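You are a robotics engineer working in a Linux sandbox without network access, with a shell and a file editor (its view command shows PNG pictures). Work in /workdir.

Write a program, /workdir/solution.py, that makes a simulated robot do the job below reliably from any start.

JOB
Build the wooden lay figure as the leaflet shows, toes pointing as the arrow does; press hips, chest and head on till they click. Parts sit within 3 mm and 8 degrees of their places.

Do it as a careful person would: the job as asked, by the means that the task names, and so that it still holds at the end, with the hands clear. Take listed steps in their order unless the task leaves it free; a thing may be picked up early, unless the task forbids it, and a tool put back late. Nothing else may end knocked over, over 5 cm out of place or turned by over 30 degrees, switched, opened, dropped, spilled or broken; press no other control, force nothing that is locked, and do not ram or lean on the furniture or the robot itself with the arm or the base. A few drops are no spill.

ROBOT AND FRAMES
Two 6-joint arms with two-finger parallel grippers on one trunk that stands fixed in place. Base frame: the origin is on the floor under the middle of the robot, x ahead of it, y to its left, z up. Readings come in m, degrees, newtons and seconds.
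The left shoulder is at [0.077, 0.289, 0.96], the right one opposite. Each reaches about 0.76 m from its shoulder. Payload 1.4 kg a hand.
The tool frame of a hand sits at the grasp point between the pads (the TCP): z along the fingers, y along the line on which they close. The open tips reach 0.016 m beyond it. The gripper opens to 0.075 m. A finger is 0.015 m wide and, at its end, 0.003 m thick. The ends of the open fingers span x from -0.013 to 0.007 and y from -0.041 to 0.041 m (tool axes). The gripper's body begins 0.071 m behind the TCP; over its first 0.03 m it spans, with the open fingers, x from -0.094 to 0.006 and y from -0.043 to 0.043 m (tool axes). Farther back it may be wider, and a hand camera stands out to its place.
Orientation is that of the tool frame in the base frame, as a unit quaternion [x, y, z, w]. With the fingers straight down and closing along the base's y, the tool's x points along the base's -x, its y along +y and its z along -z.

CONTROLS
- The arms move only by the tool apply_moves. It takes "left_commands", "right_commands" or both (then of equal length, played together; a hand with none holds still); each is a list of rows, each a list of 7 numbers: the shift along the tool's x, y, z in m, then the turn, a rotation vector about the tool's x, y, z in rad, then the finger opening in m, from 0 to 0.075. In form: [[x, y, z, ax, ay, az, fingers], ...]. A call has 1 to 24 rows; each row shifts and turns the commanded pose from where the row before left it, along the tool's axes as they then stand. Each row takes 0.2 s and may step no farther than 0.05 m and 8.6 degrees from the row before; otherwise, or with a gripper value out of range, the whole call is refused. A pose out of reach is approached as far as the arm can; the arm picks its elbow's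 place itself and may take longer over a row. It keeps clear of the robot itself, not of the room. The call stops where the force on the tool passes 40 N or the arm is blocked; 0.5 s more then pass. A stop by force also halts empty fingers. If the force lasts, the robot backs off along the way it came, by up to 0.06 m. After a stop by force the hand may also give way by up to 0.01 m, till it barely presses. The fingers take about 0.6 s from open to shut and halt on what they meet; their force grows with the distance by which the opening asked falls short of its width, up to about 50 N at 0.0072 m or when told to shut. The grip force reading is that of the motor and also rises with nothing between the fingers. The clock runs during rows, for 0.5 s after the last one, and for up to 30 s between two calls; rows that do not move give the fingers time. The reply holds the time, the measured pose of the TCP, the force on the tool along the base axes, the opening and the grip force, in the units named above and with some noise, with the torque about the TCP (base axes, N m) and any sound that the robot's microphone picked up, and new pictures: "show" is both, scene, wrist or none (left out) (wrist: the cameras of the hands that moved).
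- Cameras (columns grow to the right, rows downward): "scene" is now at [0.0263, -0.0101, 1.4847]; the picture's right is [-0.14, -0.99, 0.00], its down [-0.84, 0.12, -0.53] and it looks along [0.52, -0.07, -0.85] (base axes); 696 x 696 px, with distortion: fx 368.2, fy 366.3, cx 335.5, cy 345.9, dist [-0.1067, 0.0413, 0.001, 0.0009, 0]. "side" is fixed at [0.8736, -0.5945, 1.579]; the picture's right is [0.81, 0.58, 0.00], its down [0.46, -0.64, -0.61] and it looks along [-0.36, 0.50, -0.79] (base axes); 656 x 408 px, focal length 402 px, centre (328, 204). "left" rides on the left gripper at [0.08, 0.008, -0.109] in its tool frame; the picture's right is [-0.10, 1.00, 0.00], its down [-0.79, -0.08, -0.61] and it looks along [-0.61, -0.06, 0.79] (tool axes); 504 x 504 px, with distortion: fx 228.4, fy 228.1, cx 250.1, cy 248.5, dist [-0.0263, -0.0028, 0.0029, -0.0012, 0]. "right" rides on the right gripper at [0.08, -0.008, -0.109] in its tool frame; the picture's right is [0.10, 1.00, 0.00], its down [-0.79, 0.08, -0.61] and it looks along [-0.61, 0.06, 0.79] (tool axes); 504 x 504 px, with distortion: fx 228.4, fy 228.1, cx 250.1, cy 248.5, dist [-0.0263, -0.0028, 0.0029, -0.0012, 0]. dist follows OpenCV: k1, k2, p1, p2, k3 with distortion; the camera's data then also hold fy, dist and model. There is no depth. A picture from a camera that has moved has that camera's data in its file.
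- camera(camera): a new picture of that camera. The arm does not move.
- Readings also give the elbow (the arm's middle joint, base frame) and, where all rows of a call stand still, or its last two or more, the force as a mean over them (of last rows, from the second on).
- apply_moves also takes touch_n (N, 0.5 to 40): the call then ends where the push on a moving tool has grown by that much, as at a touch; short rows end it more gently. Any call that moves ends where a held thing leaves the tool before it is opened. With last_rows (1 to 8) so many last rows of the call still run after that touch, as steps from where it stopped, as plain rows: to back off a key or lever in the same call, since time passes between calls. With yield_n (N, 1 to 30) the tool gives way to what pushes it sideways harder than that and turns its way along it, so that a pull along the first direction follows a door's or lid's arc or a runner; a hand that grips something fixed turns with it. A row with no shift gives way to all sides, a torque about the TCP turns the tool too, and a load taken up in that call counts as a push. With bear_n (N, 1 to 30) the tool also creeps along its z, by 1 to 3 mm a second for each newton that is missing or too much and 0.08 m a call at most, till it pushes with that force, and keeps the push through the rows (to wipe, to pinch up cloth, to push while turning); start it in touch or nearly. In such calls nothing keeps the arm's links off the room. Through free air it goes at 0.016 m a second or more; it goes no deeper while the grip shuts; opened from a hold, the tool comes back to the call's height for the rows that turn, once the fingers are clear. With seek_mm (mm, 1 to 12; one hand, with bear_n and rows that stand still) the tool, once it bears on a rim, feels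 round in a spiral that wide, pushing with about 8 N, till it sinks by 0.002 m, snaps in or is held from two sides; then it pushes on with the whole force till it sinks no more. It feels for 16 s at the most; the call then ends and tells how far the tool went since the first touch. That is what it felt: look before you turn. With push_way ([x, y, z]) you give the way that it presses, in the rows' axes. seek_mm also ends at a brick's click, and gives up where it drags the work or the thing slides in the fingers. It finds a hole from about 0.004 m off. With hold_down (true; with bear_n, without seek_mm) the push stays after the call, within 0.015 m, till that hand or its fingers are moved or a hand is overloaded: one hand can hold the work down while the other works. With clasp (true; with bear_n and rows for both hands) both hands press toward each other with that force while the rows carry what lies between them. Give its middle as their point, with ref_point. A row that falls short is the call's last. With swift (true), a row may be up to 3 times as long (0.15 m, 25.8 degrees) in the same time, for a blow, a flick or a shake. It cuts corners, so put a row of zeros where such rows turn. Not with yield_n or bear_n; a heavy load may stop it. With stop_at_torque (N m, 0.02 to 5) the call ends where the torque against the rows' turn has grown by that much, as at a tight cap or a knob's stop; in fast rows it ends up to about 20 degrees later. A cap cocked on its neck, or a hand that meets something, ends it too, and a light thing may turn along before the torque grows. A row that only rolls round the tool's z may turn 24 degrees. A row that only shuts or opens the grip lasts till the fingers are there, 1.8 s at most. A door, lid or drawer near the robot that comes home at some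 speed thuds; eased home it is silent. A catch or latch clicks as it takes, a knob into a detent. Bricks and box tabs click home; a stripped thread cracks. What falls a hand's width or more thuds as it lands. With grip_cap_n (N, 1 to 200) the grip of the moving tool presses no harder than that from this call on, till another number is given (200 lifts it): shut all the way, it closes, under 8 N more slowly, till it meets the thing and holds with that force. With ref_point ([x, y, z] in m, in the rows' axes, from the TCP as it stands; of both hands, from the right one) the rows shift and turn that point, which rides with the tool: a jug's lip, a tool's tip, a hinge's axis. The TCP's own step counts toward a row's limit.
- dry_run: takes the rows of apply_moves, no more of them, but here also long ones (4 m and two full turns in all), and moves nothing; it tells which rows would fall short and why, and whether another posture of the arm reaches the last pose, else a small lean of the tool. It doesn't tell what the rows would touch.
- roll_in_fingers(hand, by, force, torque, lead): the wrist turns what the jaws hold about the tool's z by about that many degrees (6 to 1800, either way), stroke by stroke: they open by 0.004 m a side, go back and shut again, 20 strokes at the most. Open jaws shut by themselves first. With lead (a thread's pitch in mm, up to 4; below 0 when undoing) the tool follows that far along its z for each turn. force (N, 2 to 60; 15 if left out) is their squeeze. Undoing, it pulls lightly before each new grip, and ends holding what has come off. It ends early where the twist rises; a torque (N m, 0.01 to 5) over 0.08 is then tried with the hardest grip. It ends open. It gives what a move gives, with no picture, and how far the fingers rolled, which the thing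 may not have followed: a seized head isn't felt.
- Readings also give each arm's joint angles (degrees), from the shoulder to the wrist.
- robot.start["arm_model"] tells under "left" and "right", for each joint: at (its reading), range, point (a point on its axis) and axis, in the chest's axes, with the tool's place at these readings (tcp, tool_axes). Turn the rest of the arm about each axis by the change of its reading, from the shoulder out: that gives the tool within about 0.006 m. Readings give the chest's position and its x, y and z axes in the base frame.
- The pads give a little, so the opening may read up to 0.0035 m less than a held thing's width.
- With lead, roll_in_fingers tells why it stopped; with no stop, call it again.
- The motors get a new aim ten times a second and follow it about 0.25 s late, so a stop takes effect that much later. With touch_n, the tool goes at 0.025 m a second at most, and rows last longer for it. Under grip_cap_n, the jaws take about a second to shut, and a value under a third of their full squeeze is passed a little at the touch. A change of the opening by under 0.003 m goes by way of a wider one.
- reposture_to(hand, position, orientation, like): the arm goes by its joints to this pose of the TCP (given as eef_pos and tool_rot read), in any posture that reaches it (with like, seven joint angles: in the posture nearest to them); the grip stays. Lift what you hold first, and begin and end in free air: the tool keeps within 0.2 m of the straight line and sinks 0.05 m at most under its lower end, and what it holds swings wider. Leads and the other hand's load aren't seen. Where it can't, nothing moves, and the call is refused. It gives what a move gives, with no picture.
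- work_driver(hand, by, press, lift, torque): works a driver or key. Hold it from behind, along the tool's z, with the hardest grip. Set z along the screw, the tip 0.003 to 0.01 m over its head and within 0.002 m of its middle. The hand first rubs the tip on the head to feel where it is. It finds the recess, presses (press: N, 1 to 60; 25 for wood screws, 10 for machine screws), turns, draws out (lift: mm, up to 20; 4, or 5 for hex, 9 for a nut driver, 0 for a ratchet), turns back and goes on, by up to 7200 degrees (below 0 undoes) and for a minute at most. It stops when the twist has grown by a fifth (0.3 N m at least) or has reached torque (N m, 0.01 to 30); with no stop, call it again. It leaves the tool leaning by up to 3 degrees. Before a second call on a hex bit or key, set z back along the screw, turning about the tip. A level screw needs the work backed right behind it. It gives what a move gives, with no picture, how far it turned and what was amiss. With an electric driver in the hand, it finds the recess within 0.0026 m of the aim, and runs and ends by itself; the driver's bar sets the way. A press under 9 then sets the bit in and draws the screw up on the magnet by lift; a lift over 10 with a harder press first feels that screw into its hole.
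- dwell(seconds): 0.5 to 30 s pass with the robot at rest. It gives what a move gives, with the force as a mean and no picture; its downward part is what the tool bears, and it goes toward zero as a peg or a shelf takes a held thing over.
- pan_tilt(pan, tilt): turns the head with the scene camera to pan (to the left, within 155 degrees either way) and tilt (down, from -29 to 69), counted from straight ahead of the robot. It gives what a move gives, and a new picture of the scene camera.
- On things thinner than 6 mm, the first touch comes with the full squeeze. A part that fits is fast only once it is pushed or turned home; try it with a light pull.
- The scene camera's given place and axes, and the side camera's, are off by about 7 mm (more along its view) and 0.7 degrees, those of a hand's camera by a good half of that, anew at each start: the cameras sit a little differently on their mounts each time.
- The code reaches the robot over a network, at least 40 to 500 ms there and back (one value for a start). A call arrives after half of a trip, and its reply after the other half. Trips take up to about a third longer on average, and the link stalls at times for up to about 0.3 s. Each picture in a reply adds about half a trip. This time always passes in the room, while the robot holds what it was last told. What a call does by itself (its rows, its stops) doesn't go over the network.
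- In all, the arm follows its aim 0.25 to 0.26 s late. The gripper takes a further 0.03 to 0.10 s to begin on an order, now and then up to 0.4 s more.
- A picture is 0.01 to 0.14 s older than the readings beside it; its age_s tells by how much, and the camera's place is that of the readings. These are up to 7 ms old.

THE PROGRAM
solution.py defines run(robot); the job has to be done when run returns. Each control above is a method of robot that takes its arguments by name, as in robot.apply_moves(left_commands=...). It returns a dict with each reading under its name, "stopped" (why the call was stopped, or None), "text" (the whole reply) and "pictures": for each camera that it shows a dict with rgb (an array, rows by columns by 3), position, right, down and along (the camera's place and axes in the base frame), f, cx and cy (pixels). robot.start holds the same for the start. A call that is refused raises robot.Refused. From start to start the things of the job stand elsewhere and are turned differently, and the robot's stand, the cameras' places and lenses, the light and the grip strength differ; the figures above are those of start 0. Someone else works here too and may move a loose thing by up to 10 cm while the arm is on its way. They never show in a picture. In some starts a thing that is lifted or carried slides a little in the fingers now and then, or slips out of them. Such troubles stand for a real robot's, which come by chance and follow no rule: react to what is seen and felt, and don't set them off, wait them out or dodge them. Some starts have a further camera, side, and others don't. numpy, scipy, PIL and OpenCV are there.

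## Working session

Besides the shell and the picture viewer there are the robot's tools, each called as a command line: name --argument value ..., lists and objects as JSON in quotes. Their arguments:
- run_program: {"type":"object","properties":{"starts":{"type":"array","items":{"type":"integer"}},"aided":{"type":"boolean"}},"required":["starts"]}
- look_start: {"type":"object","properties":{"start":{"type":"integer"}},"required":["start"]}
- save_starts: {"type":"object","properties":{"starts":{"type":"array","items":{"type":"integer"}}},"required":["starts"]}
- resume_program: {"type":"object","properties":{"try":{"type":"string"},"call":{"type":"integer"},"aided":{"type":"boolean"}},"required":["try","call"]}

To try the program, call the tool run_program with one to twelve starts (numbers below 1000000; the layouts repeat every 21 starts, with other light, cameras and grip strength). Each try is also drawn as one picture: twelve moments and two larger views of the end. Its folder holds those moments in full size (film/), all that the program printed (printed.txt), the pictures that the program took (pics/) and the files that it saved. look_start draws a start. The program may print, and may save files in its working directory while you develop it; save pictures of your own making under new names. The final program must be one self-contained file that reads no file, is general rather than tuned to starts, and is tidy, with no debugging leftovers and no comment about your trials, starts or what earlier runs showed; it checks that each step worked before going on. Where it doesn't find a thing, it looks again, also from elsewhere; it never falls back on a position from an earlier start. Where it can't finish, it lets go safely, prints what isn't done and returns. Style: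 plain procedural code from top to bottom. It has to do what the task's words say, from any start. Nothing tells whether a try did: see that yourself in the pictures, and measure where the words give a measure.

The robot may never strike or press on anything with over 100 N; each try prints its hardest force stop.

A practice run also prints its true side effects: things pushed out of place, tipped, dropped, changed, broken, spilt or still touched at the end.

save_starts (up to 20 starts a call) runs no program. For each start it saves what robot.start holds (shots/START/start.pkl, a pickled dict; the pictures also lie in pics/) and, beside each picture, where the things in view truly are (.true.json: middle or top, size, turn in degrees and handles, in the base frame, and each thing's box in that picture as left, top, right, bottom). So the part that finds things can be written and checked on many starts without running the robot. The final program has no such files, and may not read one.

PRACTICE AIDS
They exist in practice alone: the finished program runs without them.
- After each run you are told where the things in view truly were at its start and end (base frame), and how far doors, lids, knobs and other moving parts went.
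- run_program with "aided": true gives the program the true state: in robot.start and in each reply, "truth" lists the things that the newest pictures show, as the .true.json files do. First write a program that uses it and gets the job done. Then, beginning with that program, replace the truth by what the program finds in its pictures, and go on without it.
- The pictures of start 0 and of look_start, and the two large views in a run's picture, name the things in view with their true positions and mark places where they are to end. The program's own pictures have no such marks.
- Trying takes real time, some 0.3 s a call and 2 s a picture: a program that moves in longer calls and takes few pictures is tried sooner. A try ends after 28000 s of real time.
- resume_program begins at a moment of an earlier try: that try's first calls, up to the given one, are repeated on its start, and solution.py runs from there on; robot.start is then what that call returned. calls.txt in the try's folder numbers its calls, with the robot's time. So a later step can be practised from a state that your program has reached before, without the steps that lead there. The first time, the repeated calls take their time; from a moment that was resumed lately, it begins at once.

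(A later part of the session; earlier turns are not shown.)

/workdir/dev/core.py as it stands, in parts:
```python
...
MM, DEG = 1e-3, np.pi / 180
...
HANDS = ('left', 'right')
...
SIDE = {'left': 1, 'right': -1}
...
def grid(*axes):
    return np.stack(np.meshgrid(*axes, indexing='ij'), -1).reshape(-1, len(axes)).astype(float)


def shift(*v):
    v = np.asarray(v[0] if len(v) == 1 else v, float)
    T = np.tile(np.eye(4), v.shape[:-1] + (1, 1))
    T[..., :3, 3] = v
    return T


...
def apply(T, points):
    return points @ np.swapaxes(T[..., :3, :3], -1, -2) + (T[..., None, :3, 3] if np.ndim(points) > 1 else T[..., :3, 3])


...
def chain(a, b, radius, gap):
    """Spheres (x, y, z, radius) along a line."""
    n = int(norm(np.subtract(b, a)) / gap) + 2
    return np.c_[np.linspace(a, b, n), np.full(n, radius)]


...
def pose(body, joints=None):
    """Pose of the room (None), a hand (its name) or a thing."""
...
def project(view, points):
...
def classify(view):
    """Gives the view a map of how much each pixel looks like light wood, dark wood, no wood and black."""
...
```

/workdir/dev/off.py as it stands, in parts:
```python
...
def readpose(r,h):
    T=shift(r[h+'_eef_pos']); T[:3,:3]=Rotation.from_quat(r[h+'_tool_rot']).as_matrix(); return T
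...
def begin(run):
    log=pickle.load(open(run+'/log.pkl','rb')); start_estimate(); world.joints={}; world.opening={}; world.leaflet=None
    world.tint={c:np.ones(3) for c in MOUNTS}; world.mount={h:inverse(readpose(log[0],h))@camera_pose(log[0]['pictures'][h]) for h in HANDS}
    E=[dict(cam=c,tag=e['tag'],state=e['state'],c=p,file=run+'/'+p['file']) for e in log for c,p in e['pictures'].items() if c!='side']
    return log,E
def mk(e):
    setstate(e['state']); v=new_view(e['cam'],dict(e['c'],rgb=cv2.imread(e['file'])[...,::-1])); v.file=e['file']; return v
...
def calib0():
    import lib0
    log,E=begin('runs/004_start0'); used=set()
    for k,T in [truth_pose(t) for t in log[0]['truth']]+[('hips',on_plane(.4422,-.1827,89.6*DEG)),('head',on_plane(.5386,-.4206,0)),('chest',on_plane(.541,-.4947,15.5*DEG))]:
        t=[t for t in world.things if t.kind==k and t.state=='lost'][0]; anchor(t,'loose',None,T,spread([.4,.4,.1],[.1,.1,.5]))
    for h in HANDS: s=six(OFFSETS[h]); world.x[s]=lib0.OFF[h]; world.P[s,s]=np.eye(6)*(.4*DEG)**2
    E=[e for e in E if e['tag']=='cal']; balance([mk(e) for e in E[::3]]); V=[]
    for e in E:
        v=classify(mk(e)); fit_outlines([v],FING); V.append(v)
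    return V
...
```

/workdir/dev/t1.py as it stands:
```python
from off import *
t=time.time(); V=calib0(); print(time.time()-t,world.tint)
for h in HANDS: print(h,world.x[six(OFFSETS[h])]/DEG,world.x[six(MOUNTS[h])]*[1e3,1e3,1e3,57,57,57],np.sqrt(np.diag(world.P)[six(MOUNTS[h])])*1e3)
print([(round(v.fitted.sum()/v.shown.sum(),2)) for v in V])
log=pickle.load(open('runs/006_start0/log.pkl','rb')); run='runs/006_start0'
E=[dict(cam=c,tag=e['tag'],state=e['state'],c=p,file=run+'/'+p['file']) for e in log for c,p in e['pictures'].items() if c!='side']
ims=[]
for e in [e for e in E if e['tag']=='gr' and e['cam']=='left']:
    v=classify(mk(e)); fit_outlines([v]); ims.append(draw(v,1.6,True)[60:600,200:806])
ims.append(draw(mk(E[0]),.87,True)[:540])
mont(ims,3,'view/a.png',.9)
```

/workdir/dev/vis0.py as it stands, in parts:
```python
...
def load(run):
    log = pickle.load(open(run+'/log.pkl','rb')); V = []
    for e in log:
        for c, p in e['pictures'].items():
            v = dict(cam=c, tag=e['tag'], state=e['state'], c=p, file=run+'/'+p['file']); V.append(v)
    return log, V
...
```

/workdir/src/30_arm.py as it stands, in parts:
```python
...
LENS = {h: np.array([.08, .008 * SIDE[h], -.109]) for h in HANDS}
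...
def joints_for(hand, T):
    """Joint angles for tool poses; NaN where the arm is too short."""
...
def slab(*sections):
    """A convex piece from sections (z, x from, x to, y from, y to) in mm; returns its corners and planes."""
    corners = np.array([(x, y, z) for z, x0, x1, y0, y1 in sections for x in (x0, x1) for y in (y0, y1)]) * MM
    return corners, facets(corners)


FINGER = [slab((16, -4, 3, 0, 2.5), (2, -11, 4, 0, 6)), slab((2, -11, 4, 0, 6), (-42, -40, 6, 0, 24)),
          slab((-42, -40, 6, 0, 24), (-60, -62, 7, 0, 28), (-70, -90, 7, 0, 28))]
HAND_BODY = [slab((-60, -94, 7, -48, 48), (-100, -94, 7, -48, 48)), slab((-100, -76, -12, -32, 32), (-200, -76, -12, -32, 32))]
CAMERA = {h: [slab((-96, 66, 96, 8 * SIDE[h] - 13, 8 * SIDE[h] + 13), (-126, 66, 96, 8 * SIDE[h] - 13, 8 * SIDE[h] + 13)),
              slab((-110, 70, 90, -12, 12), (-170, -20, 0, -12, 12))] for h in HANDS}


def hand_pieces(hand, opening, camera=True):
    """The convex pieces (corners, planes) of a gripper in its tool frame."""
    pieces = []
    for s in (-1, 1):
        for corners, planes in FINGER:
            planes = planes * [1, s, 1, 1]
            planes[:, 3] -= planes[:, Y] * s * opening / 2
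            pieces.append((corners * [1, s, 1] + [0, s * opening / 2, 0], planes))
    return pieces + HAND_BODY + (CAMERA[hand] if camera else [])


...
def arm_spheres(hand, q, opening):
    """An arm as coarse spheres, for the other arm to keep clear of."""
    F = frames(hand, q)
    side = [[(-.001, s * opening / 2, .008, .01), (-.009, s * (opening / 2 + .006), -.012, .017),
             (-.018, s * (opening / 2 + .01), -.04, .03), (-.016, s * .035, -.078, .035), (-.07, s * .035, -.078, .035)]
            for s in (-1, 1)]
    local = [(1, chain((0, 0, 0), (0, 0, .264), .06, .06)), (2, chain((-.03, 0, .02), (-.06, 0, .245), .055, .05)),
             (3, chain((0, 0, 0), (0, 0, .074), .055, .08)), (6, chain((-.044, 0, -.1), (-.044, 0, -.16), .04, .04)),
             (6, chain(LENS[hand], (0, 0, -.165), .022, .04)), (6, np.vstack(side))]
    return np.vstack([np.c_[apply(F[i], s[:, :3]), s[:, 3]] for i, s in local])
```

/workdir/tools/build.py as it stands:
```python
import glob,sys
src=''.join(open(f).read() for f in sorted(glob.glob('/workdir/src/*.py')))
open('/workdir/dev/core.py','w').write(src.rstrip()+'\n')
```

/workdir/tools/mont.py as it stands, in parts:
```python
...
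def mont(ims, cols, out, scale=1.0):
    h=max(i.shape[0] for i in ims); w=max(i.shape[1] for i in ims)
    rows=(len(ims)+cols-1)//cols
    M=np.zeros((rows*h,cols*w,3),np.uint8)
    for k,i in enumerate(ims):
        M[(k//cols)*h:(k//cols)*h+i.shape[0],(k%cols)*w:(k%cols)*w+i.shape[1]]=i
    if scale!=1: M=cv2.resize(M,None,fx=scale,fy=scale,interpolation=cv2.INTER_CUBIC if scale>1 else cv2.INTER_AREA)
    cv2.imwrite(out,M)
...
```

View /workdir/view/a.png

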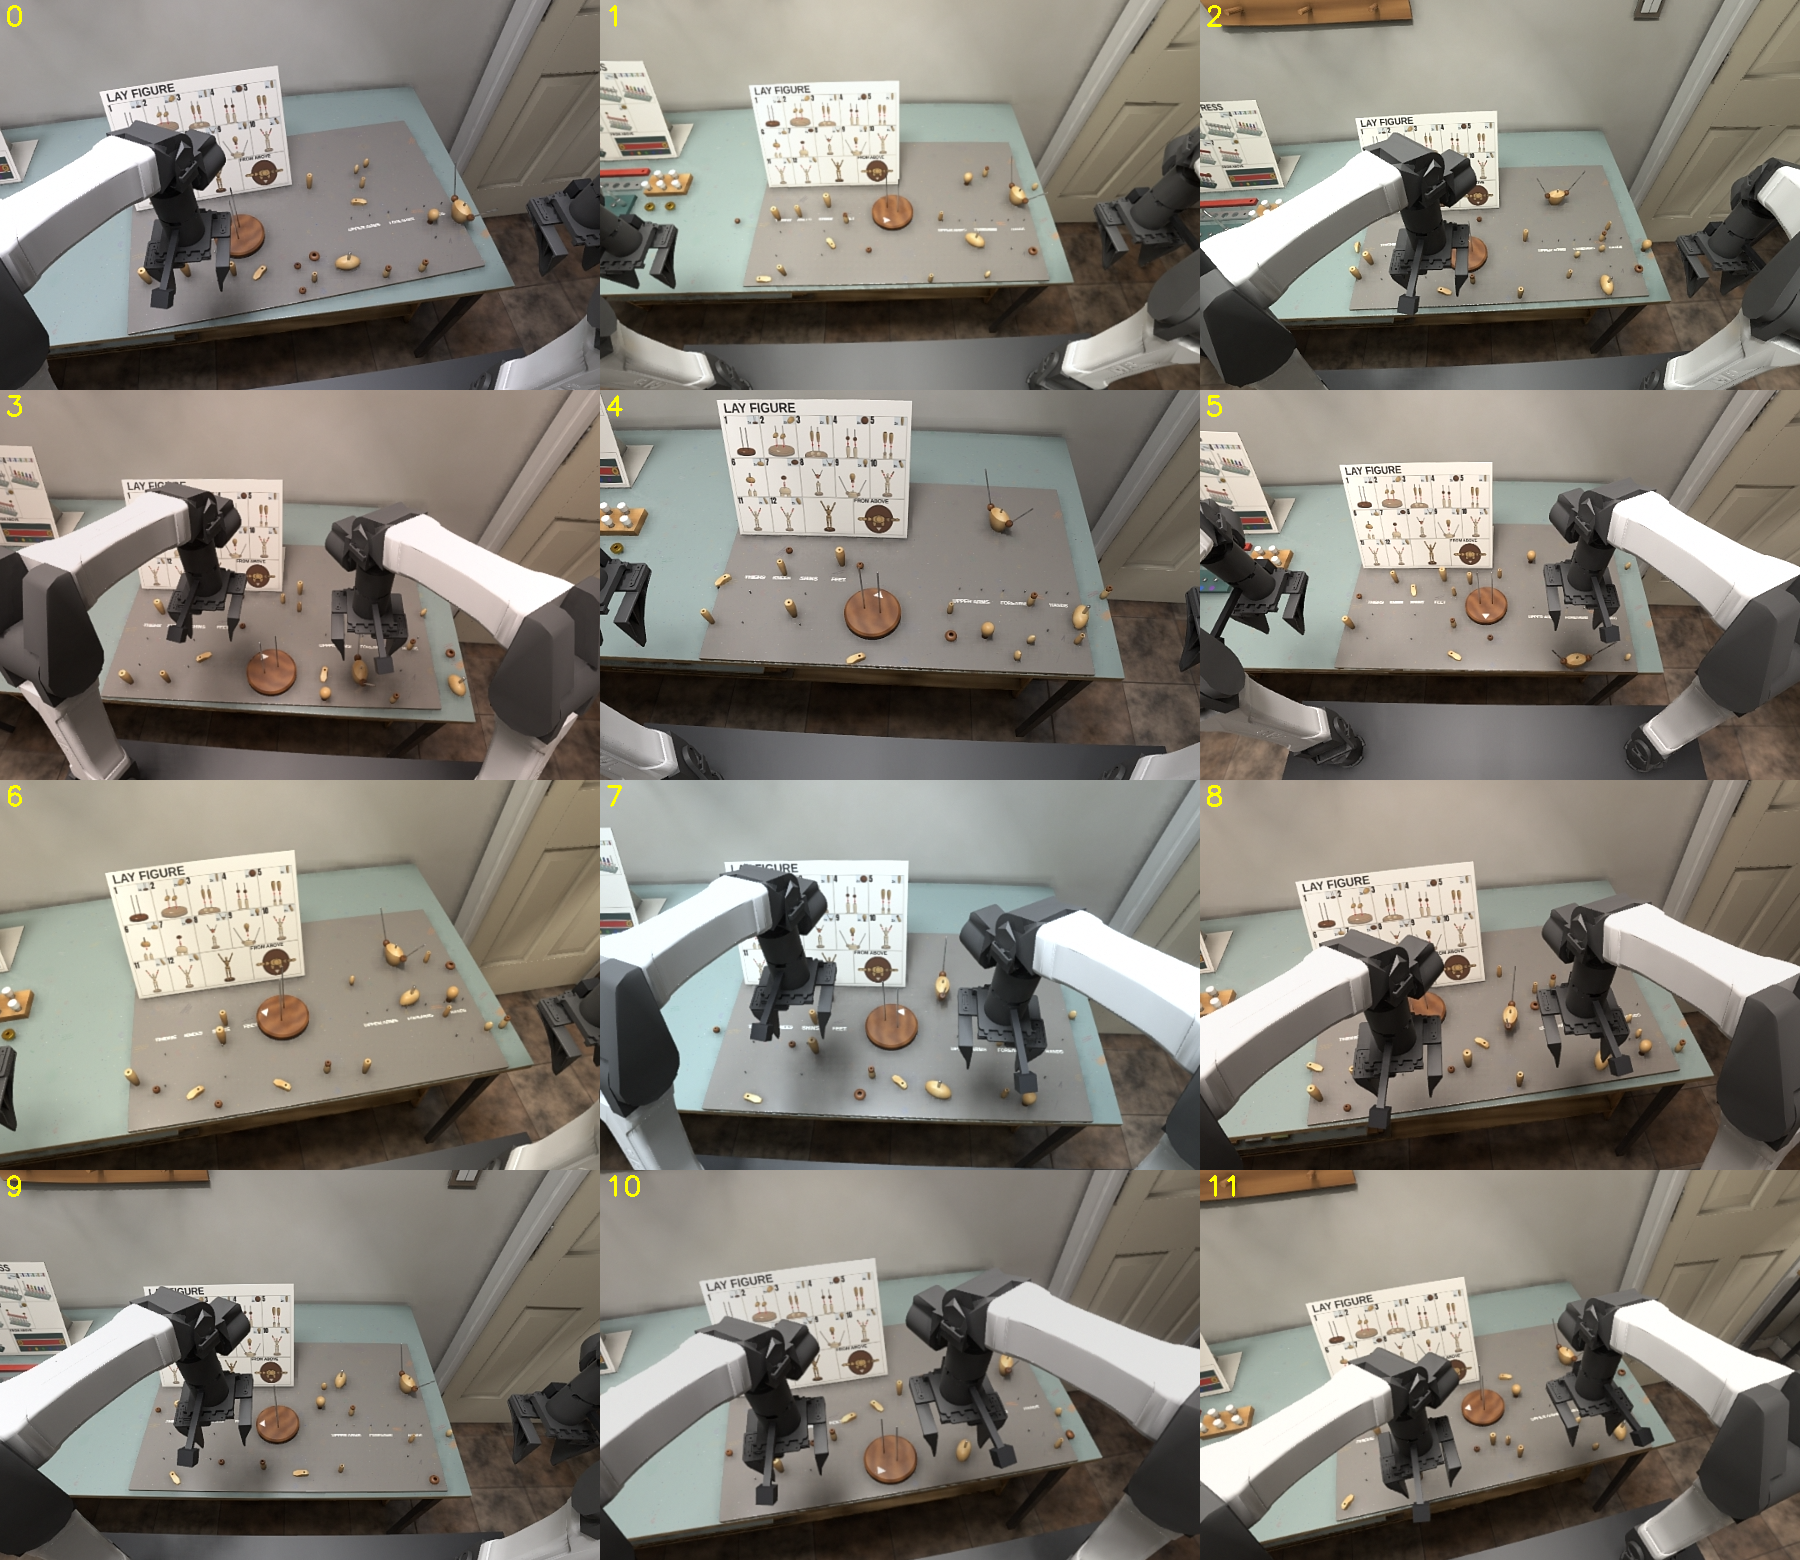

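View /workdir/view/b.png

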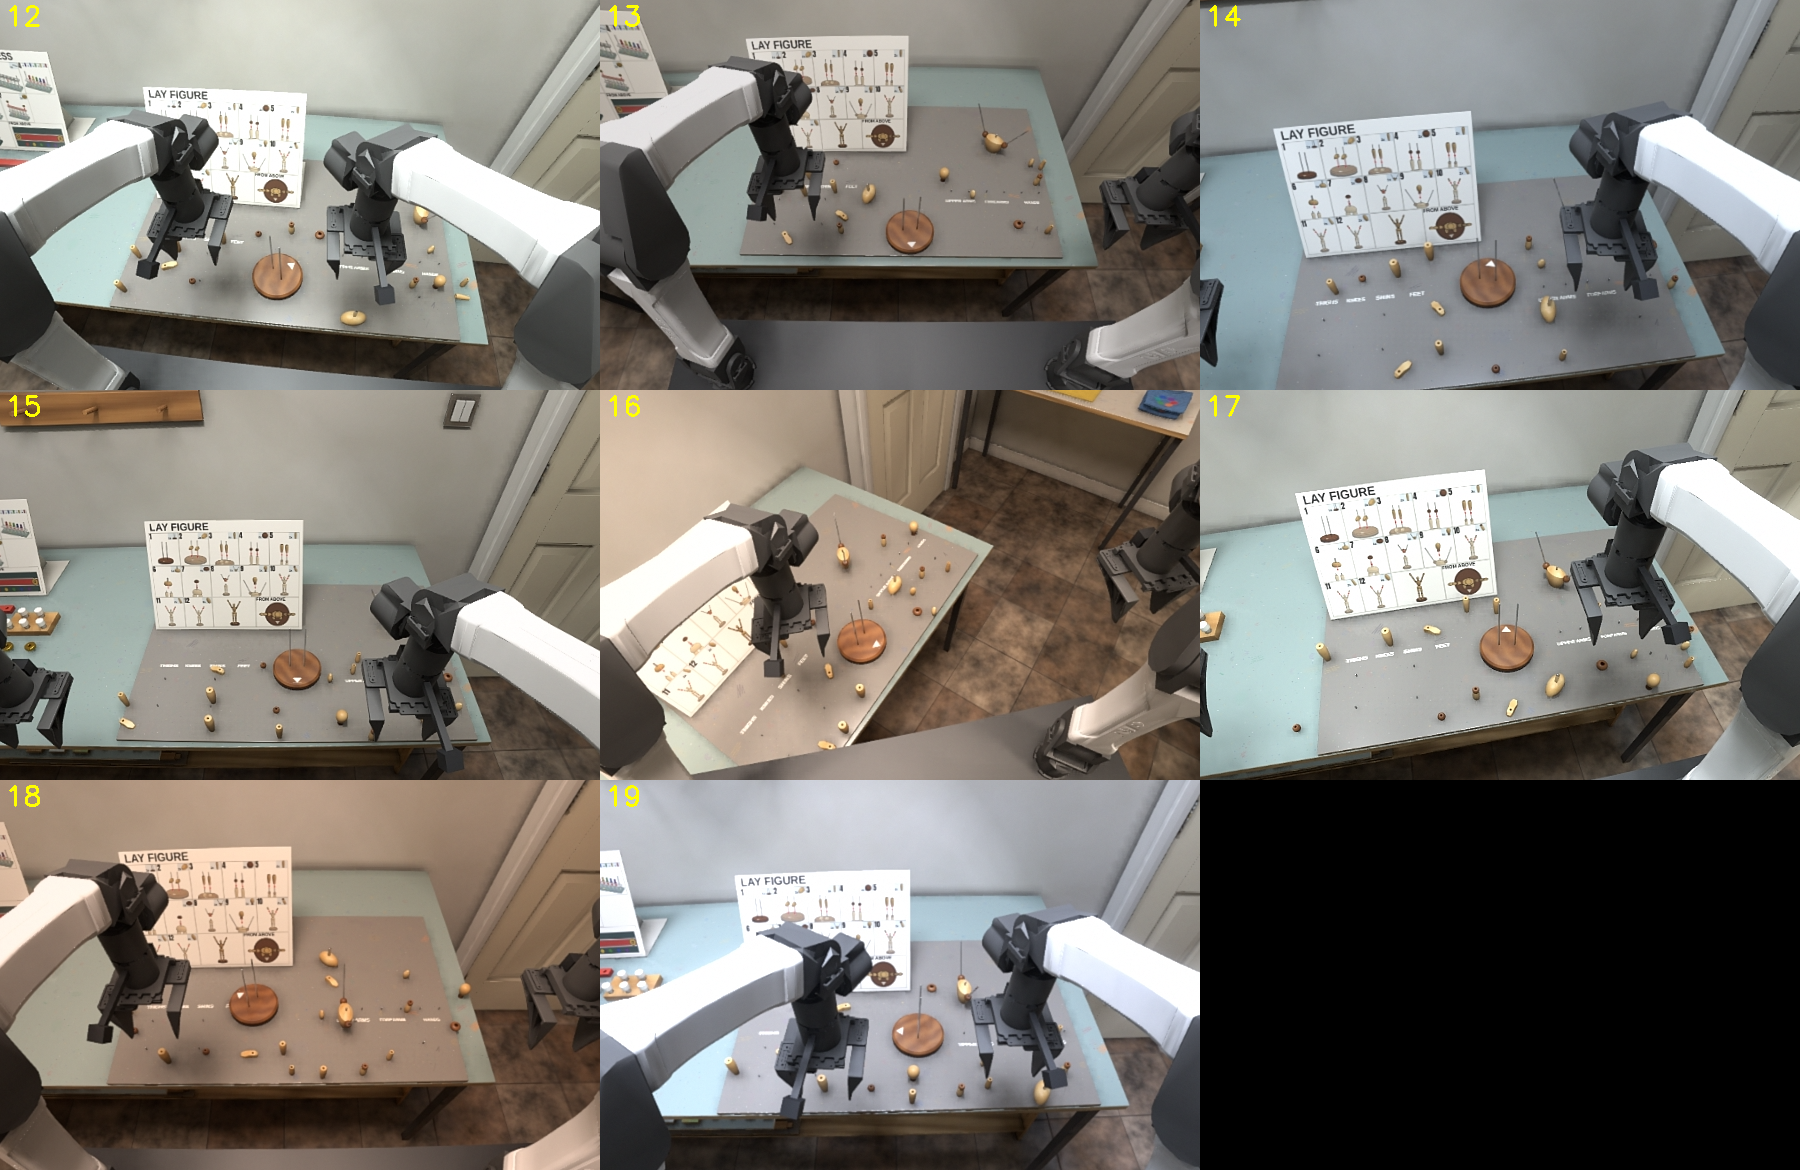

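```bash
cd /workdir; python tools/build.py; cat > dev/fr2.py <<'E'
from off import *
rec=pickle.load(open('runs/006_start0/rec.pkl','rb'))
h='right'
for e in rec:
    if e['tag'] and (e['tag'].startswith('joint') or e['tag'] in('dither','plain','wait')):
        C=shift(e['C'][h][0]); C[:3,:3]=e['C'][h][1]
        qc=joints_for(h,C); T=readpose(e['r'],h); q=joints_for(h,T)
        if e['tag'] in ('joint0','joint1','joint3','dither','plain','wait'): print(e['tag'],'cmd',qc/DEG,'err',(q-qc)/DEG,'mm',(T-C)[:3,3]*1e3,e['r']['right_contact_force'], round(e['r']['time'],1))
print(rec[5]['r'])
E
cd /workdir; python dev/fr2.py
```

```text
joint0 cmd [37.3  16.18 88.28 35.68  1.72  1.88] err [-0.17 -0.56  0.34  0.52 -0.33 -0.12] mm [-2.57 -2.57  1.01] [-0.7, -0.2, 0.6] 9.8
joint0 cmd [37.42 16.18 88.28 35.68  1.72  1.88] err [-0.11 -0.44  0.22  0.42 -0.15  0.1 ] mm [-1.88 -1.95  1.11] [-0.5, -0.3, -0.9] 10.8
joint0 cmd [37.54 16.18 88.28 35.68  1.72  1.88] err [-0.06 -0.39  0.13  0.41 -0.23  0.03] mm [-1.89 -1.23  1.31] [-0.6, -1.3, -1.0] 11.8
joint0 cmd [37.66 16.18 88.28 35.68  1.72  1.88] err [-0.17 -0.41  0.17  0.36 -0.27 -0.09] mm [-1.4  -1.91  1.31] [-0.1, -0.8, 0.2] 12.9
joint0 cmd [37.78 16.18 88.28 35.68  1.72  1.88] err [-0.09 -0.32  0.13  0.39 -0.32  0.  ] mm [-1.81 -1.19  0.81] [-0.7, 0.5, 0.1] 13.9
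joint0 cmd [37.9  16.18 88.28 35.68  1.72  1.88] err [-0.16 -0.32  0.12  0.4  -0.28  0.05] mm [-1.42 -1.66  0.81] [-1.3, -0.4, -0.5] 14.9
joint0 cmd [37.78 16.18 88.28 35.68  1.72  1.88] err [-0.04 -0.25 -0.    0.35 -0.25  0.03] mm [-1.41 -0.59  1.21] [0.2, -0.1, -0.1] 16.0
joint0 cmd [37.66 16.18 88.28 35.68  1.72  1.88] err [-0.02 -0.24  0.01  0.32 -0.27  0.06] mm [-1.5  -0.31  1.11] [-0.7, -0.3, -0.2] 17.0
joint0 cmd [37.54 16.18 88.28 35.68  1.72  1.88] err [ 0.04 -0.17 -0.02  0.32 -0.21 -0.03] mm [-1.49 -0.03  0.81] [-0.6, -1.1, 0.1] 18.0
joint0 cmd [37.42 16.18 88.28 35.68  1.72  1.88] err [ 0.01 -0.19 -0.02  0.35 -0.26 -0.  ] mm [-1.58 -0.15  0.81] [-1.0, -0.6, 0.0] 19.1
joint0 cmd [37.3  16.18 88.28 35.68  1.72  1.88] err [ 0.07 -0.14 -0.13  0.4  -0.22  0.16] mm [-1.67  0.43  1.11] [-2.0, -0.1, -0.6] 20.1
joint0 cmd [37.18 16.18 88.28 35.68  1.72  1.88] err [ 0.09 -0.03 -0.2   0.39 -0.18  0.04] mm [-1.35  0.61  0.71] [-0.8, -1.4, -0.4] 21.1
joint0 cmd [37.06 16.18 88.28 35.68  1.72  1.88] err [ 0.03 -0.05 -0.18  0.31 -0.22  0.02] mm [-0.94  0.39  0.91] [-0.7, -0.2, 0.0] 22.2
joint0 cmd [36.94 16.18 88.28 35.68  1.72  1.88] err [ 0.01 -0.05 -0.16  0.32 -0.2  -0.12] mm [-0.82  0.08  0.71] [-0.8, 0.3, -0.9] 23.2
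joint0 cmd [36.82 16.18 88.28 35.68  1.72  1.88] err [ 0.13 -0.05 -0.16  0.32 -0.2  -0.12] mm [-1.4   0.86  0.71] [-1.4, 0.2, -0.8] 24.2
joint1 cmd [36.82 16.3  88.28 35.68  1.72  1.88] err [ 0.09 -0.13 -0.23  0.39 -0.    0.16] mm [-1.06  0.31  1.64] [-0.1, -0.2, 0.0] 25.3
joint1 cmd [36.82 16.42 88.28 35.68  1.72  1.88] err [ 0.04 -0.34  0.02  0.16 -0.14  0.12] mm [-1.22  0.17  2.18] [0.4, 0.6, 0.7] 26.3
joint1 cmd [36.82 16.54 88.28 35.68  1.72  1.88] err [ 0.06 -0.41  0.07  0.06 -0.14  0.13] mm [-1.18  0.32  2.61] [0.6, 0.3, 0.7] 27.3
joint1 cmd [36.82 16.66 88.28 35.68  1.72  1.88] err [ 0.1  -0.1  -0.33  0.6  -0.1   0.01] mm [-1.54  0.28  1.65] [-4.3, -2.8, -2.2] 28.4
joint1 cmd [36.82 16.78 88.28 35.68  1.72  1.88] err [ 0.21 -0.22 -0.15  0.46  0.11  0.16] mm [-1.9   0.44  1.78] [0.7, 0.8, 0.7] 29.4
joint1 cmd [36.82 16.9  88.28 35.68  1.72  1.88] err [ 0.12 -0.33 -0.09  0.27  0.12  0.18] mm [-1.15  0.1   2.62] [-1.2, 0.9, 0.5] 30.4
joint1 cmd [36.82 16.78 88.28 35.68  1.72  1.88] err [ 0.12 -0.21 -0.09  0.27  0.12  0.18] mm [-1.1   0.14  1.68] [-1.5, -0.7, -0.1] 31.5
joint1 cmd [36.82 16.66 88.28 35.68  1.72  1.88] err [ 0.07  0.01 -0.29  0.44 -0.08  0.09] mm [-0.94  0.38  0.85] [-0.8, -2.0, -0.1] 32.5
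joint1 cmd [36.82 16.54 88.28 35.68  1.72  1.88] err [ 0.09  0.18 -0.47  0.6   0.07  0.17] mm [-0.68  0.32  0.41] [-0.3, -0.3, -0.5] 33.5
joint1 cmd [36.82 16.42 88.28 35.68  1.72  1.88] err [ 0.08  0.31 -0.49  0.61  0.06  0.17] mm [-0.52  0.37 -0.52] [-0.8, -0.6, -0.3] 34.6
joint1 cmd [36.82 16.3  88.28 35.68  1.72  1.88] err [ 0.01  0.18  0.22  0.03 -0.08  0.03] mm [-0.86 -0.19 -2.86] [-0.7, -0.7, -1.4] 35.6
joint1 cmd [36.82 16.18 88.28 35.68  1.72  1.88] err [-0.01  0.33 -0.01  0.22 -0.09  0.02] mm [-0.6  -0.14 -2.99] [-2.7, -1.7, -1.1] 36.7
joint1 cmd [36.82 16.06 88.28 35.68  1.72  1.88] err [ 0.08  0.28  0.08  0.03 -0.08  0.06] mm [-0.73  0.61 -2.72] [0.7, 0.4, 0.3] 37.7
joint1 cmd [36.82 15.94 88.28 35.68  1.72  1.88] err [ 0.08  0.4   0.1   0.01 -0.08  0.06] mm [-0.67  0.66 -3.76] [0.8, 0.6, 0.6] 38.7
joint1 cmd [36.82 15.82 88.28 35.68  1.72  1.88] err [-0.05  0.35  0.11 -0.02 -0.21  0.05] mm [-0.2   0.11 -3.39] [-0.4, -0.4, -0.4] 39.8
joint3 cmd [36.82 15.82 87.92 36.03  1.72  1.88] err [ 0.16  0.04 -0.09  0.03 -0.08  0.05] mm [-0.73  1.38  0.2 ] [-0.9, -1.0, -1.0] 56.4
joint3 cmd [36.82 15.82 87.92 36.38  1.72  1.88] err [-0.07 -0.01  0.33 -0.18 -0.12 -0.01] mm [-0.3  -0.54 -1.66] [-3.4, -1.8, -2.9] 57.4
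joint3 cmd [36.82 15.82 87.92 36.73  1.72  1.88] err [ 0.02 -0.09  0.47 -0.55 -0.09 -0.01] mm [-0.05  0.44 -1.23] [0.2, -0.7, -0.9] 58.4
joint3 cmd [36.82 15.82 87.92 37.08  1.72  1.88] err [ 0.05  0.01  0.05  0.19 -0.09 -0.  ] mm [-1.11  0.02 -0.8 ] [-1.7, -0.7, -0.9] 59.5
joint3 cmd [36.82 15.82 87.92 37.43  1.72  1.88] err [ 0.07 -0.14  0.32 -0.42 -0.02  0.07] mm [-0.16  0.71 -0.09] [0.0, 0.8, 0.8] 60.5
joint3 cmd [36.82 15.82 87.92 37.78  1.72  1.88] err [ 0.01 -0.14  0.11  0.2  -0.12 -0.11] mm [-1.21 -0.51 -0.08] [-1.7, -0.5, -0.5] 61.5
joint3 cmd [36.82 15.82 87.92 37.43  1.72  1.88] err [ 0.07 -0.12  0.01  0.11 -0.11  0.03] mm [-0.96  0.41  0.61] [0.9, 0.5, -0.2] 62.6
joint3 cmd [36.82 15.82 87.92 37.08  1.72  1.88] err [ 0.19 -0.05 -0.07  0.51  0.07  0.09] mm [-2.21  0.12 -0.2 ] [-0.5, -1.5, -0.8] 63.6
joint3 cmd [36.82 15.82 87.92 36.73  1.72  1.88] err [ 0.12 -0.14  0.13  0.1  -0.03 -0.04] mm [-1.35  0.24  0.07] [-0.7, 0.1, -1.9] 64.6
joint3 cmd [36.82 15.82 87.92 36.38  1.72  1.88] err [ 0.08 -0.08 -0.13  0.53  0.02  0.02] mm [-1.6  -0.44  0.34] [-0.4, -0.8, -0.7] 65.7
joint3 cmd [36.82 15.82 87.92 36.03  1.72  1.88] err [ 0.04 -0.19  0.21  0.07 -0.19 -0.03] mm [-1.43 -0.02  0.  ] [-2.2, -0.3, -1.7] 66.7
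joint3 cmd [36.82 15.82 87.92 35.68  1.72  1.88] err [-0.1  -0.11  0.22 -0.08 -0.21  0.03] mm [-0.37 -0.49 -0.44] [-2.9, -2.2, -2.2] 67.8
joint3 cmd [36.82 15.82 87.92 35.33  1.72  1.88] err [ 0.02 -0.14 -0.03  0.46 -0.14  0.01] mm [-1.7  -0.56  0.3 ] [-0.9, -1.2, -1.6] 68.8
joint3 cmd [36.82 15.82 87.92 34.98  1.72  1.88] err [ 0.09 -0.16  0.22  0.04 -0.03  0.08] mm [-1.42  0.07 -0.36] [0.2, 0.5, -0.1] 69.8
joint3 cmd [36.82 15.82 87.92 34.63  1.72  1.88] err [ 0.1  -0.16 -0.08  0.57 -0.09  0.11] mm [-2.24 -0.19  0.57] [-1.1, -1.3, -0.2] 70.9
dither cmd [36.89 15.74 88.3  34.69  0.34  0.6 ] err [ 0.04  0.03  0.08 -0.13 -0.02 -0.01] mm [-0.02  0.43 -0.44] [-3.0, -1.4, -1.6] 105.4
dither cmd [37.6  16.38 87.5  33.87  0.29  0.41] err [ 0.01  0.17 -0.04  0.05 -0.01  0.1 ] mm [-0.02  0.18 -1.2 ] [0.2, -0.7, 0.5] 108.9
dither cmd [35.42 15.69 87.17 34.19  0.34  0.2 ] err [ 0.2  -0.09  0.28 -0.02  0.06 -0.01] mm [-1.66  0.61 -1.1 ] [0.4, 0.5, 0.6] 112.3
dither cmd [37.06 16.44 87.84 35.45  0.27  0.6 ] err [0.05 0.04 0.13 0.27 0.03 0.08] mm [-1.4  -0.53 -1.71] [-1.1, 0.0, -0.3] 115.8
dither cmd [37.36 15.87 87.47 34.07  0.39  0.52] err [ 0.22  0.01  0.   -0.02  0.02  0.23] mm [-1.1   1.58 -0.06] [2.0, 0.2, 0.3] 119.2
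dither cmd [36.21 15.69 87.82 34.95  0.79  0.6 ] err [ 0.12 -0.16  0.04 -0.04  0.14  0.14] mm [-0.52  0.52  1.1 ] [-0.2, 0.1, 1.1] 122.6
dither cmd [36.42 15.74 88.39 35.52 -0.09  1.29] err [ 0.02 -0.2   0.1  -0.06 -0.21 -0.1 ] mm [-0.63  0.36  1.03] [0.1, 0.0, -0.7] 126.1
dither cmd [37.62 16.29 88.08 34.44  1.54  1.56] err [ 0.06 -0.04 -0.06 -0.06  0.02 -0.21] mm [0.13 0.51 0.9 ] [0.4, 1.0, -0.3] 129.5
plain cmd [39.52 17.79 88.45 32.81  0.66  1.37] err [-0.   -0.27 -0.51  0.7   0.31  0.02] mm [-0.03 -1.2   3.99] [-1.1, -0.7, -0.2] 130.6
plain cmd [34.88 16.41 88.56 35.67 -1.11 -0.61] err [ 0.33  0.86 -0.83  0.59  0.55  0.34] mm [ 0.45  1.94 -2.53] [-2.5, -2.1, -2.0] 131.6
plain cmd [36.16 14.06 90.53 33.88  1.16 -0.  ] err [ 0.05  0.33 -0.75  0.4  -0.11 -0.04] mm [0.86 1.49 1.5 ] [1.0, 0.6, 0.4] 132.6
plain cmd [39.19 17.8  88.87 31.32  0.74  1.41] err [ 0.05 -0.23  0.04  0.47  0.27 -0.01] mm [-1.27 -1.56  0.59] [1.5, 1.1, 0.4] 133.7
plain cmd [38.32 14.89 90.65 32.65 -0.33  1.79] err [ 0.15 -0.04  0.2  -0.32  0.1  -0.33] mm [-0.12  0.77 -0.29] [1.4, 1.6, 0.1] 134.7
plain cmd [36.89 18.82 88.2  33.68  0.1  -1.25] err [-0.02 -0.31  0.16  0.12 -0.2   0.1 ] mm [-1.27 -0.33  1.17] [-1.4, -0.5, -0.7] 135.8
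plain cmd [34.9  16.76 88.79 36.57 -0.47  2.92] err [ 0.14  0.28 -0.17 -0.22  0.16 -0.08] mm [ 0.99  1.44 -0.66] [1.1, 1.0, 1.0] 136.8
plain cmd [36.39 18.18 87.27 33.52  1.04  1.93] err [-0.34 -0.42  0.16  0.34 -0.53  0.04] mm [-0.97 -2.24  1.54] [-4.7, -4.5, -1.4] 137.8
wait cmd [36.39 18.18 87.27 33.52  1.04  1.93] err [-0.33 -0.26 -0.03  0.19 -0.32  0.08] mm [ 0.43 -1.84  1.84] [0.4, -0.1, 0.3] 139.2
wait cmd [36.39 18.18 87.27 33.52  1.04  1.93] err [-0.32 -0.27  0.01  0.16 -0.31  0.09] mm [ 0.33 -1.84  1.74] [0.2, -0.4, 1.1] 140.7
{'stopped': None, 'text': "time: 10.8\nleft_eef_pos: [0.25, 0.4499, 0.9792]\nleft_tool_rot: [-0.302, 0.953, 0.002, -0.001]\nleft_contact_force: [1.5, 0.3, 0.2]\nleft_ft_torque: [0.03, 0.0, -0.03]\nleft_opening: 0.0749\nleft_finger_force: 0.0\nleft_joint angles: [-37.7, 2.9, 0.0, 101.7, 75.3, 90.2, -2.6]\nleft_elbow: [0.0878, 0.3181, 1.2211]\nright_eef_pos: [0.4304, -0.0216, 0.9991]\nright_tool_rot: [-0.281, 0.898, 0.102, 0.324]\nright_contact_force: [-0.5, -0.3, -0.9]\nright_ft_torque: [0.0, 0.0, 0.04]\nright_opening: 0.0749\nright_finger_force: 0.2\nright_joint angles: [37.3, 15.8, 0.0, 88.4, 36.2, 91.5, 2.0]\nright_elbow: [0.1339, -0.2448, 1.2128]\nright joints allow a turn about the tool's z of: [120.0, -120.0]\nchest position: [0.0001, 0.0002, 0.9599]\nchest axes: [[1.0, 0.0, 0.0], [0.0, 1.0, 0.0], [0.0, 0.0, 1.0]]\nhead pan, tilt: [-7.9, 58.2]", 'time': 10.8, 'left_eef_pos': [0.25, 0.4499, 0.9792], 'left_tool_rot': [-0.302, 0.953, 0.002, -0.001], 'left_contact_force': [1.5, 0.3, 0.2], 'left_ft_torque': [0.03, 0.0, -0.03], 'left_opening': 0.0749, 'left_finger_force': 0.0, 'left_joint angles': [-37.7, 2.9, 0.0, 101.7, 75.3, 90.2, -2.6], 'left_elbow': [0.0878, 0.3181, 1.2211], 'right_eef_pos': [0.4304, -0.0216, 0.9991], 'right_tool_rot':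 [-0.281, 0.898, 0.102, 0.324], 'right_contact_force': [-0.5, -0.3, -0.9], 'right_ft_torque': [0.0, 0.0, 0.04], 'right_opening': 0.0749, 'right_finger_force': 0.2, 'right_joint angles': [37.3, 15.8, 0.0, 88.4, 36.2, 91.5, 2.0], 'right_elbow': [0.1339, -0.2448, 1.2128], "right joints allow a turn about the tool's z of": [120.0, -120.0], 'chest position': [0.0001, 0.0002, 0.9599], 'chest axes': [[1.0, 0.0, 0.0], [0.0, 1.0, 0.0], [0.0, 0.0, 1.0]], 'head pan, tilt': [-7.9, 58.2]}
```

```bash
cd /workdir; python - <<'E'
import re
s=open('src/30_arm.py').read()
a=s.index('FINGER = ['); b=s.index('def hand_pieces')
s=s[:a]+'''FINGER = [slab((16, -4, 3, 0, 2.5), (2, -11, 4, 0, 6)), slab((2, -11, 4, 0, 6), (-42, -40, 6, 0, 24)),
          slab((-42, -40, 6, 0, 24), (-64, -62, 7, 0, 28), (-72, -90, 7, 0, 28))]
HAND_BODY = [slab((-66, -94, 7, -48, 48), (-102, -94, 7, -48, 48)), slab((-100, -76, -12, -32, 32), (-200, -76, -12, -32, 32))]
CAMERA = {h: [slab(*[(z, x0, x1, 8 * SIDE[h] - 14, 8 * SIDE[h] + 14) for z, x0, x1 in
                     ((-101, 89, 91), (-118, 68, 104), (-123, 70, 107), (-139, 84, 86))]),
              slab((-104, 0, 75, -10, 10), (-128, 0, 85, -10, 10))] for h in HANDS}


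'''+s[b:]
s=s.replace("(6, chain(LENS[hand], (0, 0, -.165), .022, .04))","(6, chain(LENS[hand] + [.007, 0, -.01], (0, 0, -.11), .022, .03))")
open('src/30_arm.py','w').write(s)
E
python tools/build.py; python dev/t1.py
```

```text
4.833456993103027 {'left': array([0.93, 1.  , 1.05], dtype=float32), 'right': array([0.95, 1.  , 1.02], dtype=float32), 'scene': array([1., 1., 1.])}
left [ 0.12  1.65 -1.27  2.13 -0.07  3.47] [ 2.39  0.74 -1.62 -0.35  0.65 -0.08] [0.37 0.72 0.75 1.51 1.46 5.21]
right [ 0.42 -1.09  1.83 -2.62  0.35  1.15] [-5.62 -3.34  3.71  0.17  0.21  0.23] [0.45 0.7  0.77 1.64 1.61 5.22]
[np.float64(1.0), np.float64(0.99), np.float64(1.0), np.float64(1.0), np.float64(1.0), np.float64(1.0), np.float64(1.0), np.float64(0.98), np.float64(0.99), np.float64(0.99), np.float64(0.98), np.float64(0.95), np.float64(0.98), np.float64(0.97), np.float64(1.0), np.float64(1.0), np.float64(1.0), np.float64(1.0), np.float64(0.99), np.float64(0.99), np.float64(0.98), np.float64(0.98), np.float64(0.99), np.float64(0.99), np.float64(1.0), np.float64(0.99), np.float64(0.99), np.float64(0.99), np.float64(1.0), np.float64(0.98), np.float64(0.99), np.float64(0.99)]
```

View /workdir/view/a.png

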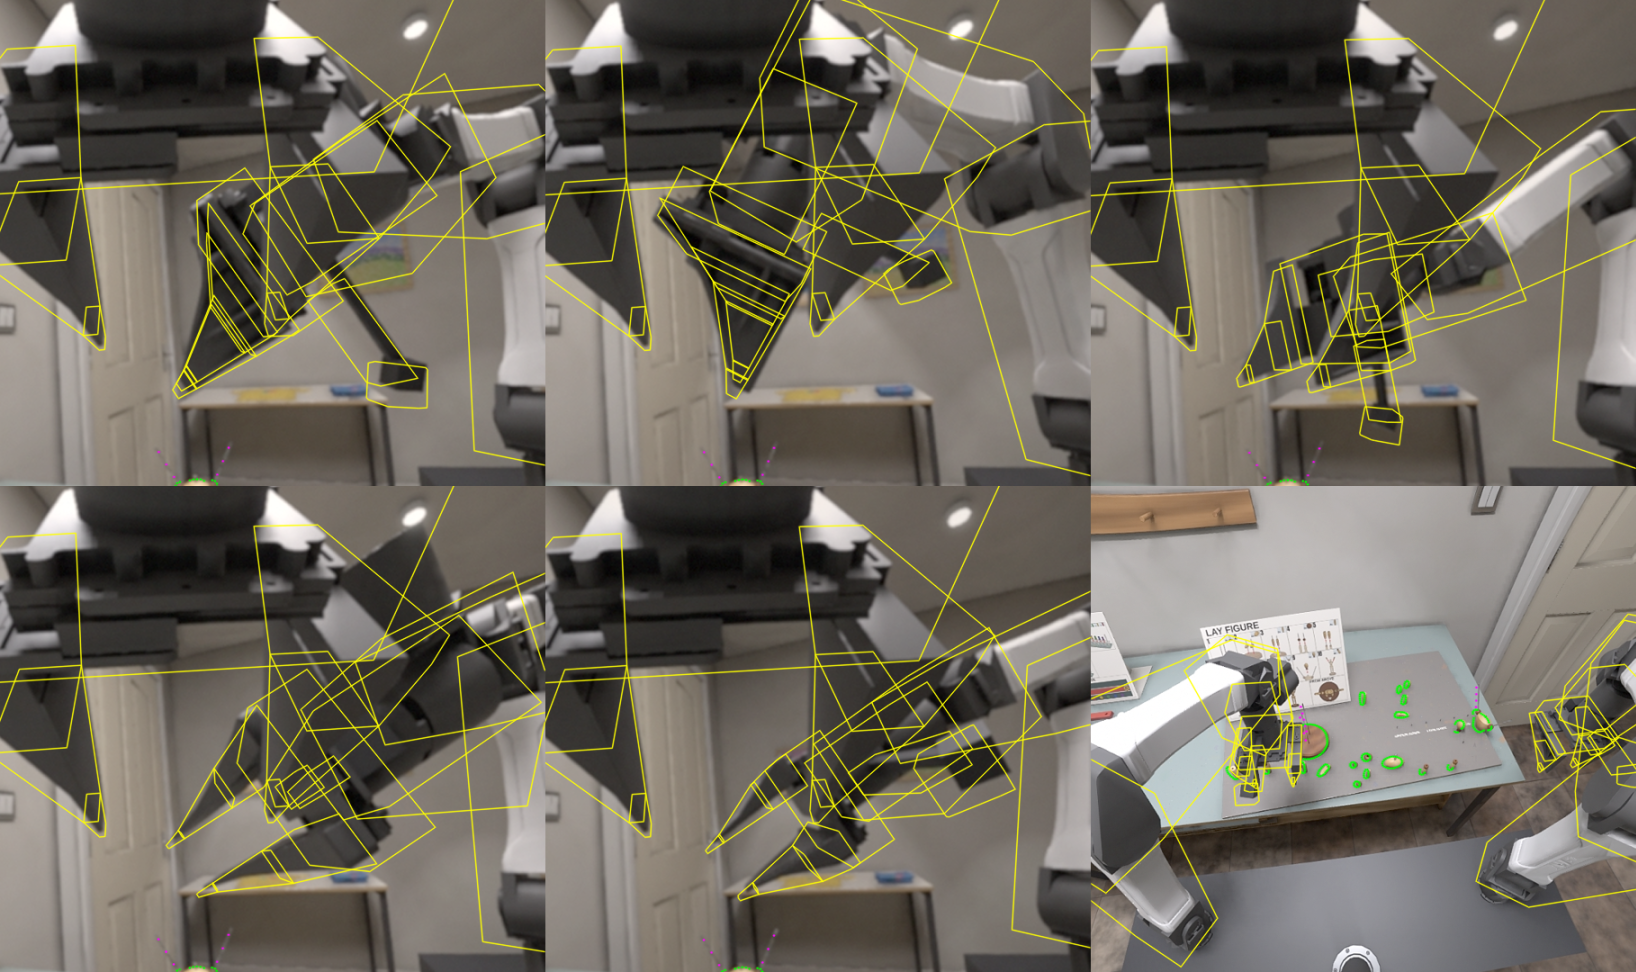

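```bash
cd /workdir; sed -i 's/((-101, 89, 91), (-118, 68, 104), (-123, 70, 107), (-139, 84, 86))/((-100, 84, 88), (-116, 64, 101), (-123, 66, 104), (-139, 80, 84))/' src/30_arm.py; python tools/build.py; cat > dev/t2.py <<'E'
from off import *
V=calib0()
log=pickle.load(open('runs/004_start0/log.pkl','rb')); run='runs/004_start0'
E=[dict(cam=c,tag=e['tag'],state=e['state'],c=p,file=run+'/'+p['file']) for e in log for c,p in e['pictures'].items() if c!='side']
ims=[]
for e in [e for e in E if e['tag']=='grip' and e['cam']!='scene']:
    v=classify(mk(e)); h=v.camera; T=pose(h,v.joints); op=v.opening[h]
    for s in (-1,1):
        # rectify the pad plane of each finger: x across, z along
        g=grid(np.arange(-14,24,.1),np.arange(-20,12,.1)); P=np.c_[g[:,1]*MM,np.full(len(g),s*op/2),g[:,0]*MM]
        uv=project(v,apply(T,np.array([[0,s*op/2,.008]])))[0][0]
        k=12; r=17; x0,y0=int(uv[0])-r,int(uv[1])-r
        im=cv2.resize((255*(v.rgb[y0:y0+2*r,x0:x0+2*r,::-1]/255.)**.6).astype(np.uint8),None,fx=k,fy=k,interpolation=cv2.INTER_CUBIC)
        for z in (0,4,8,12,16):
            for x,y in ((0,0),(0,2)):
                p=(project(v,apply(T,np.array([[x*MM,s*(op/2+y*MM),z*MM]])))[0][0]-[x0,y0]+.5)*k
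                cv2.circle(im,(int(p[0]),int(p[1])),2,(0,255,0) if y==0 else (0,0,255),-1)
        for x in (-8,-4,4):
            p=(project(v,apply(T,np.array([[x*MM,s*(op/2),12*MM]])))[0][0]-[x0,y0]+.5)*k
            cv2.circle(im,(int(p[0]),int(p[1])),2,(255,255,0),-1)
        im=im[::-1,::-1].copy(); cv2.putText(im,f'{h} {op:.3f}',(5,20),0,.6,(0,255,255),1); ims.append(im)
mont(ims,4,'view/a.png',.9)
E
python dev/t2.py
```

```text
(no output)
```

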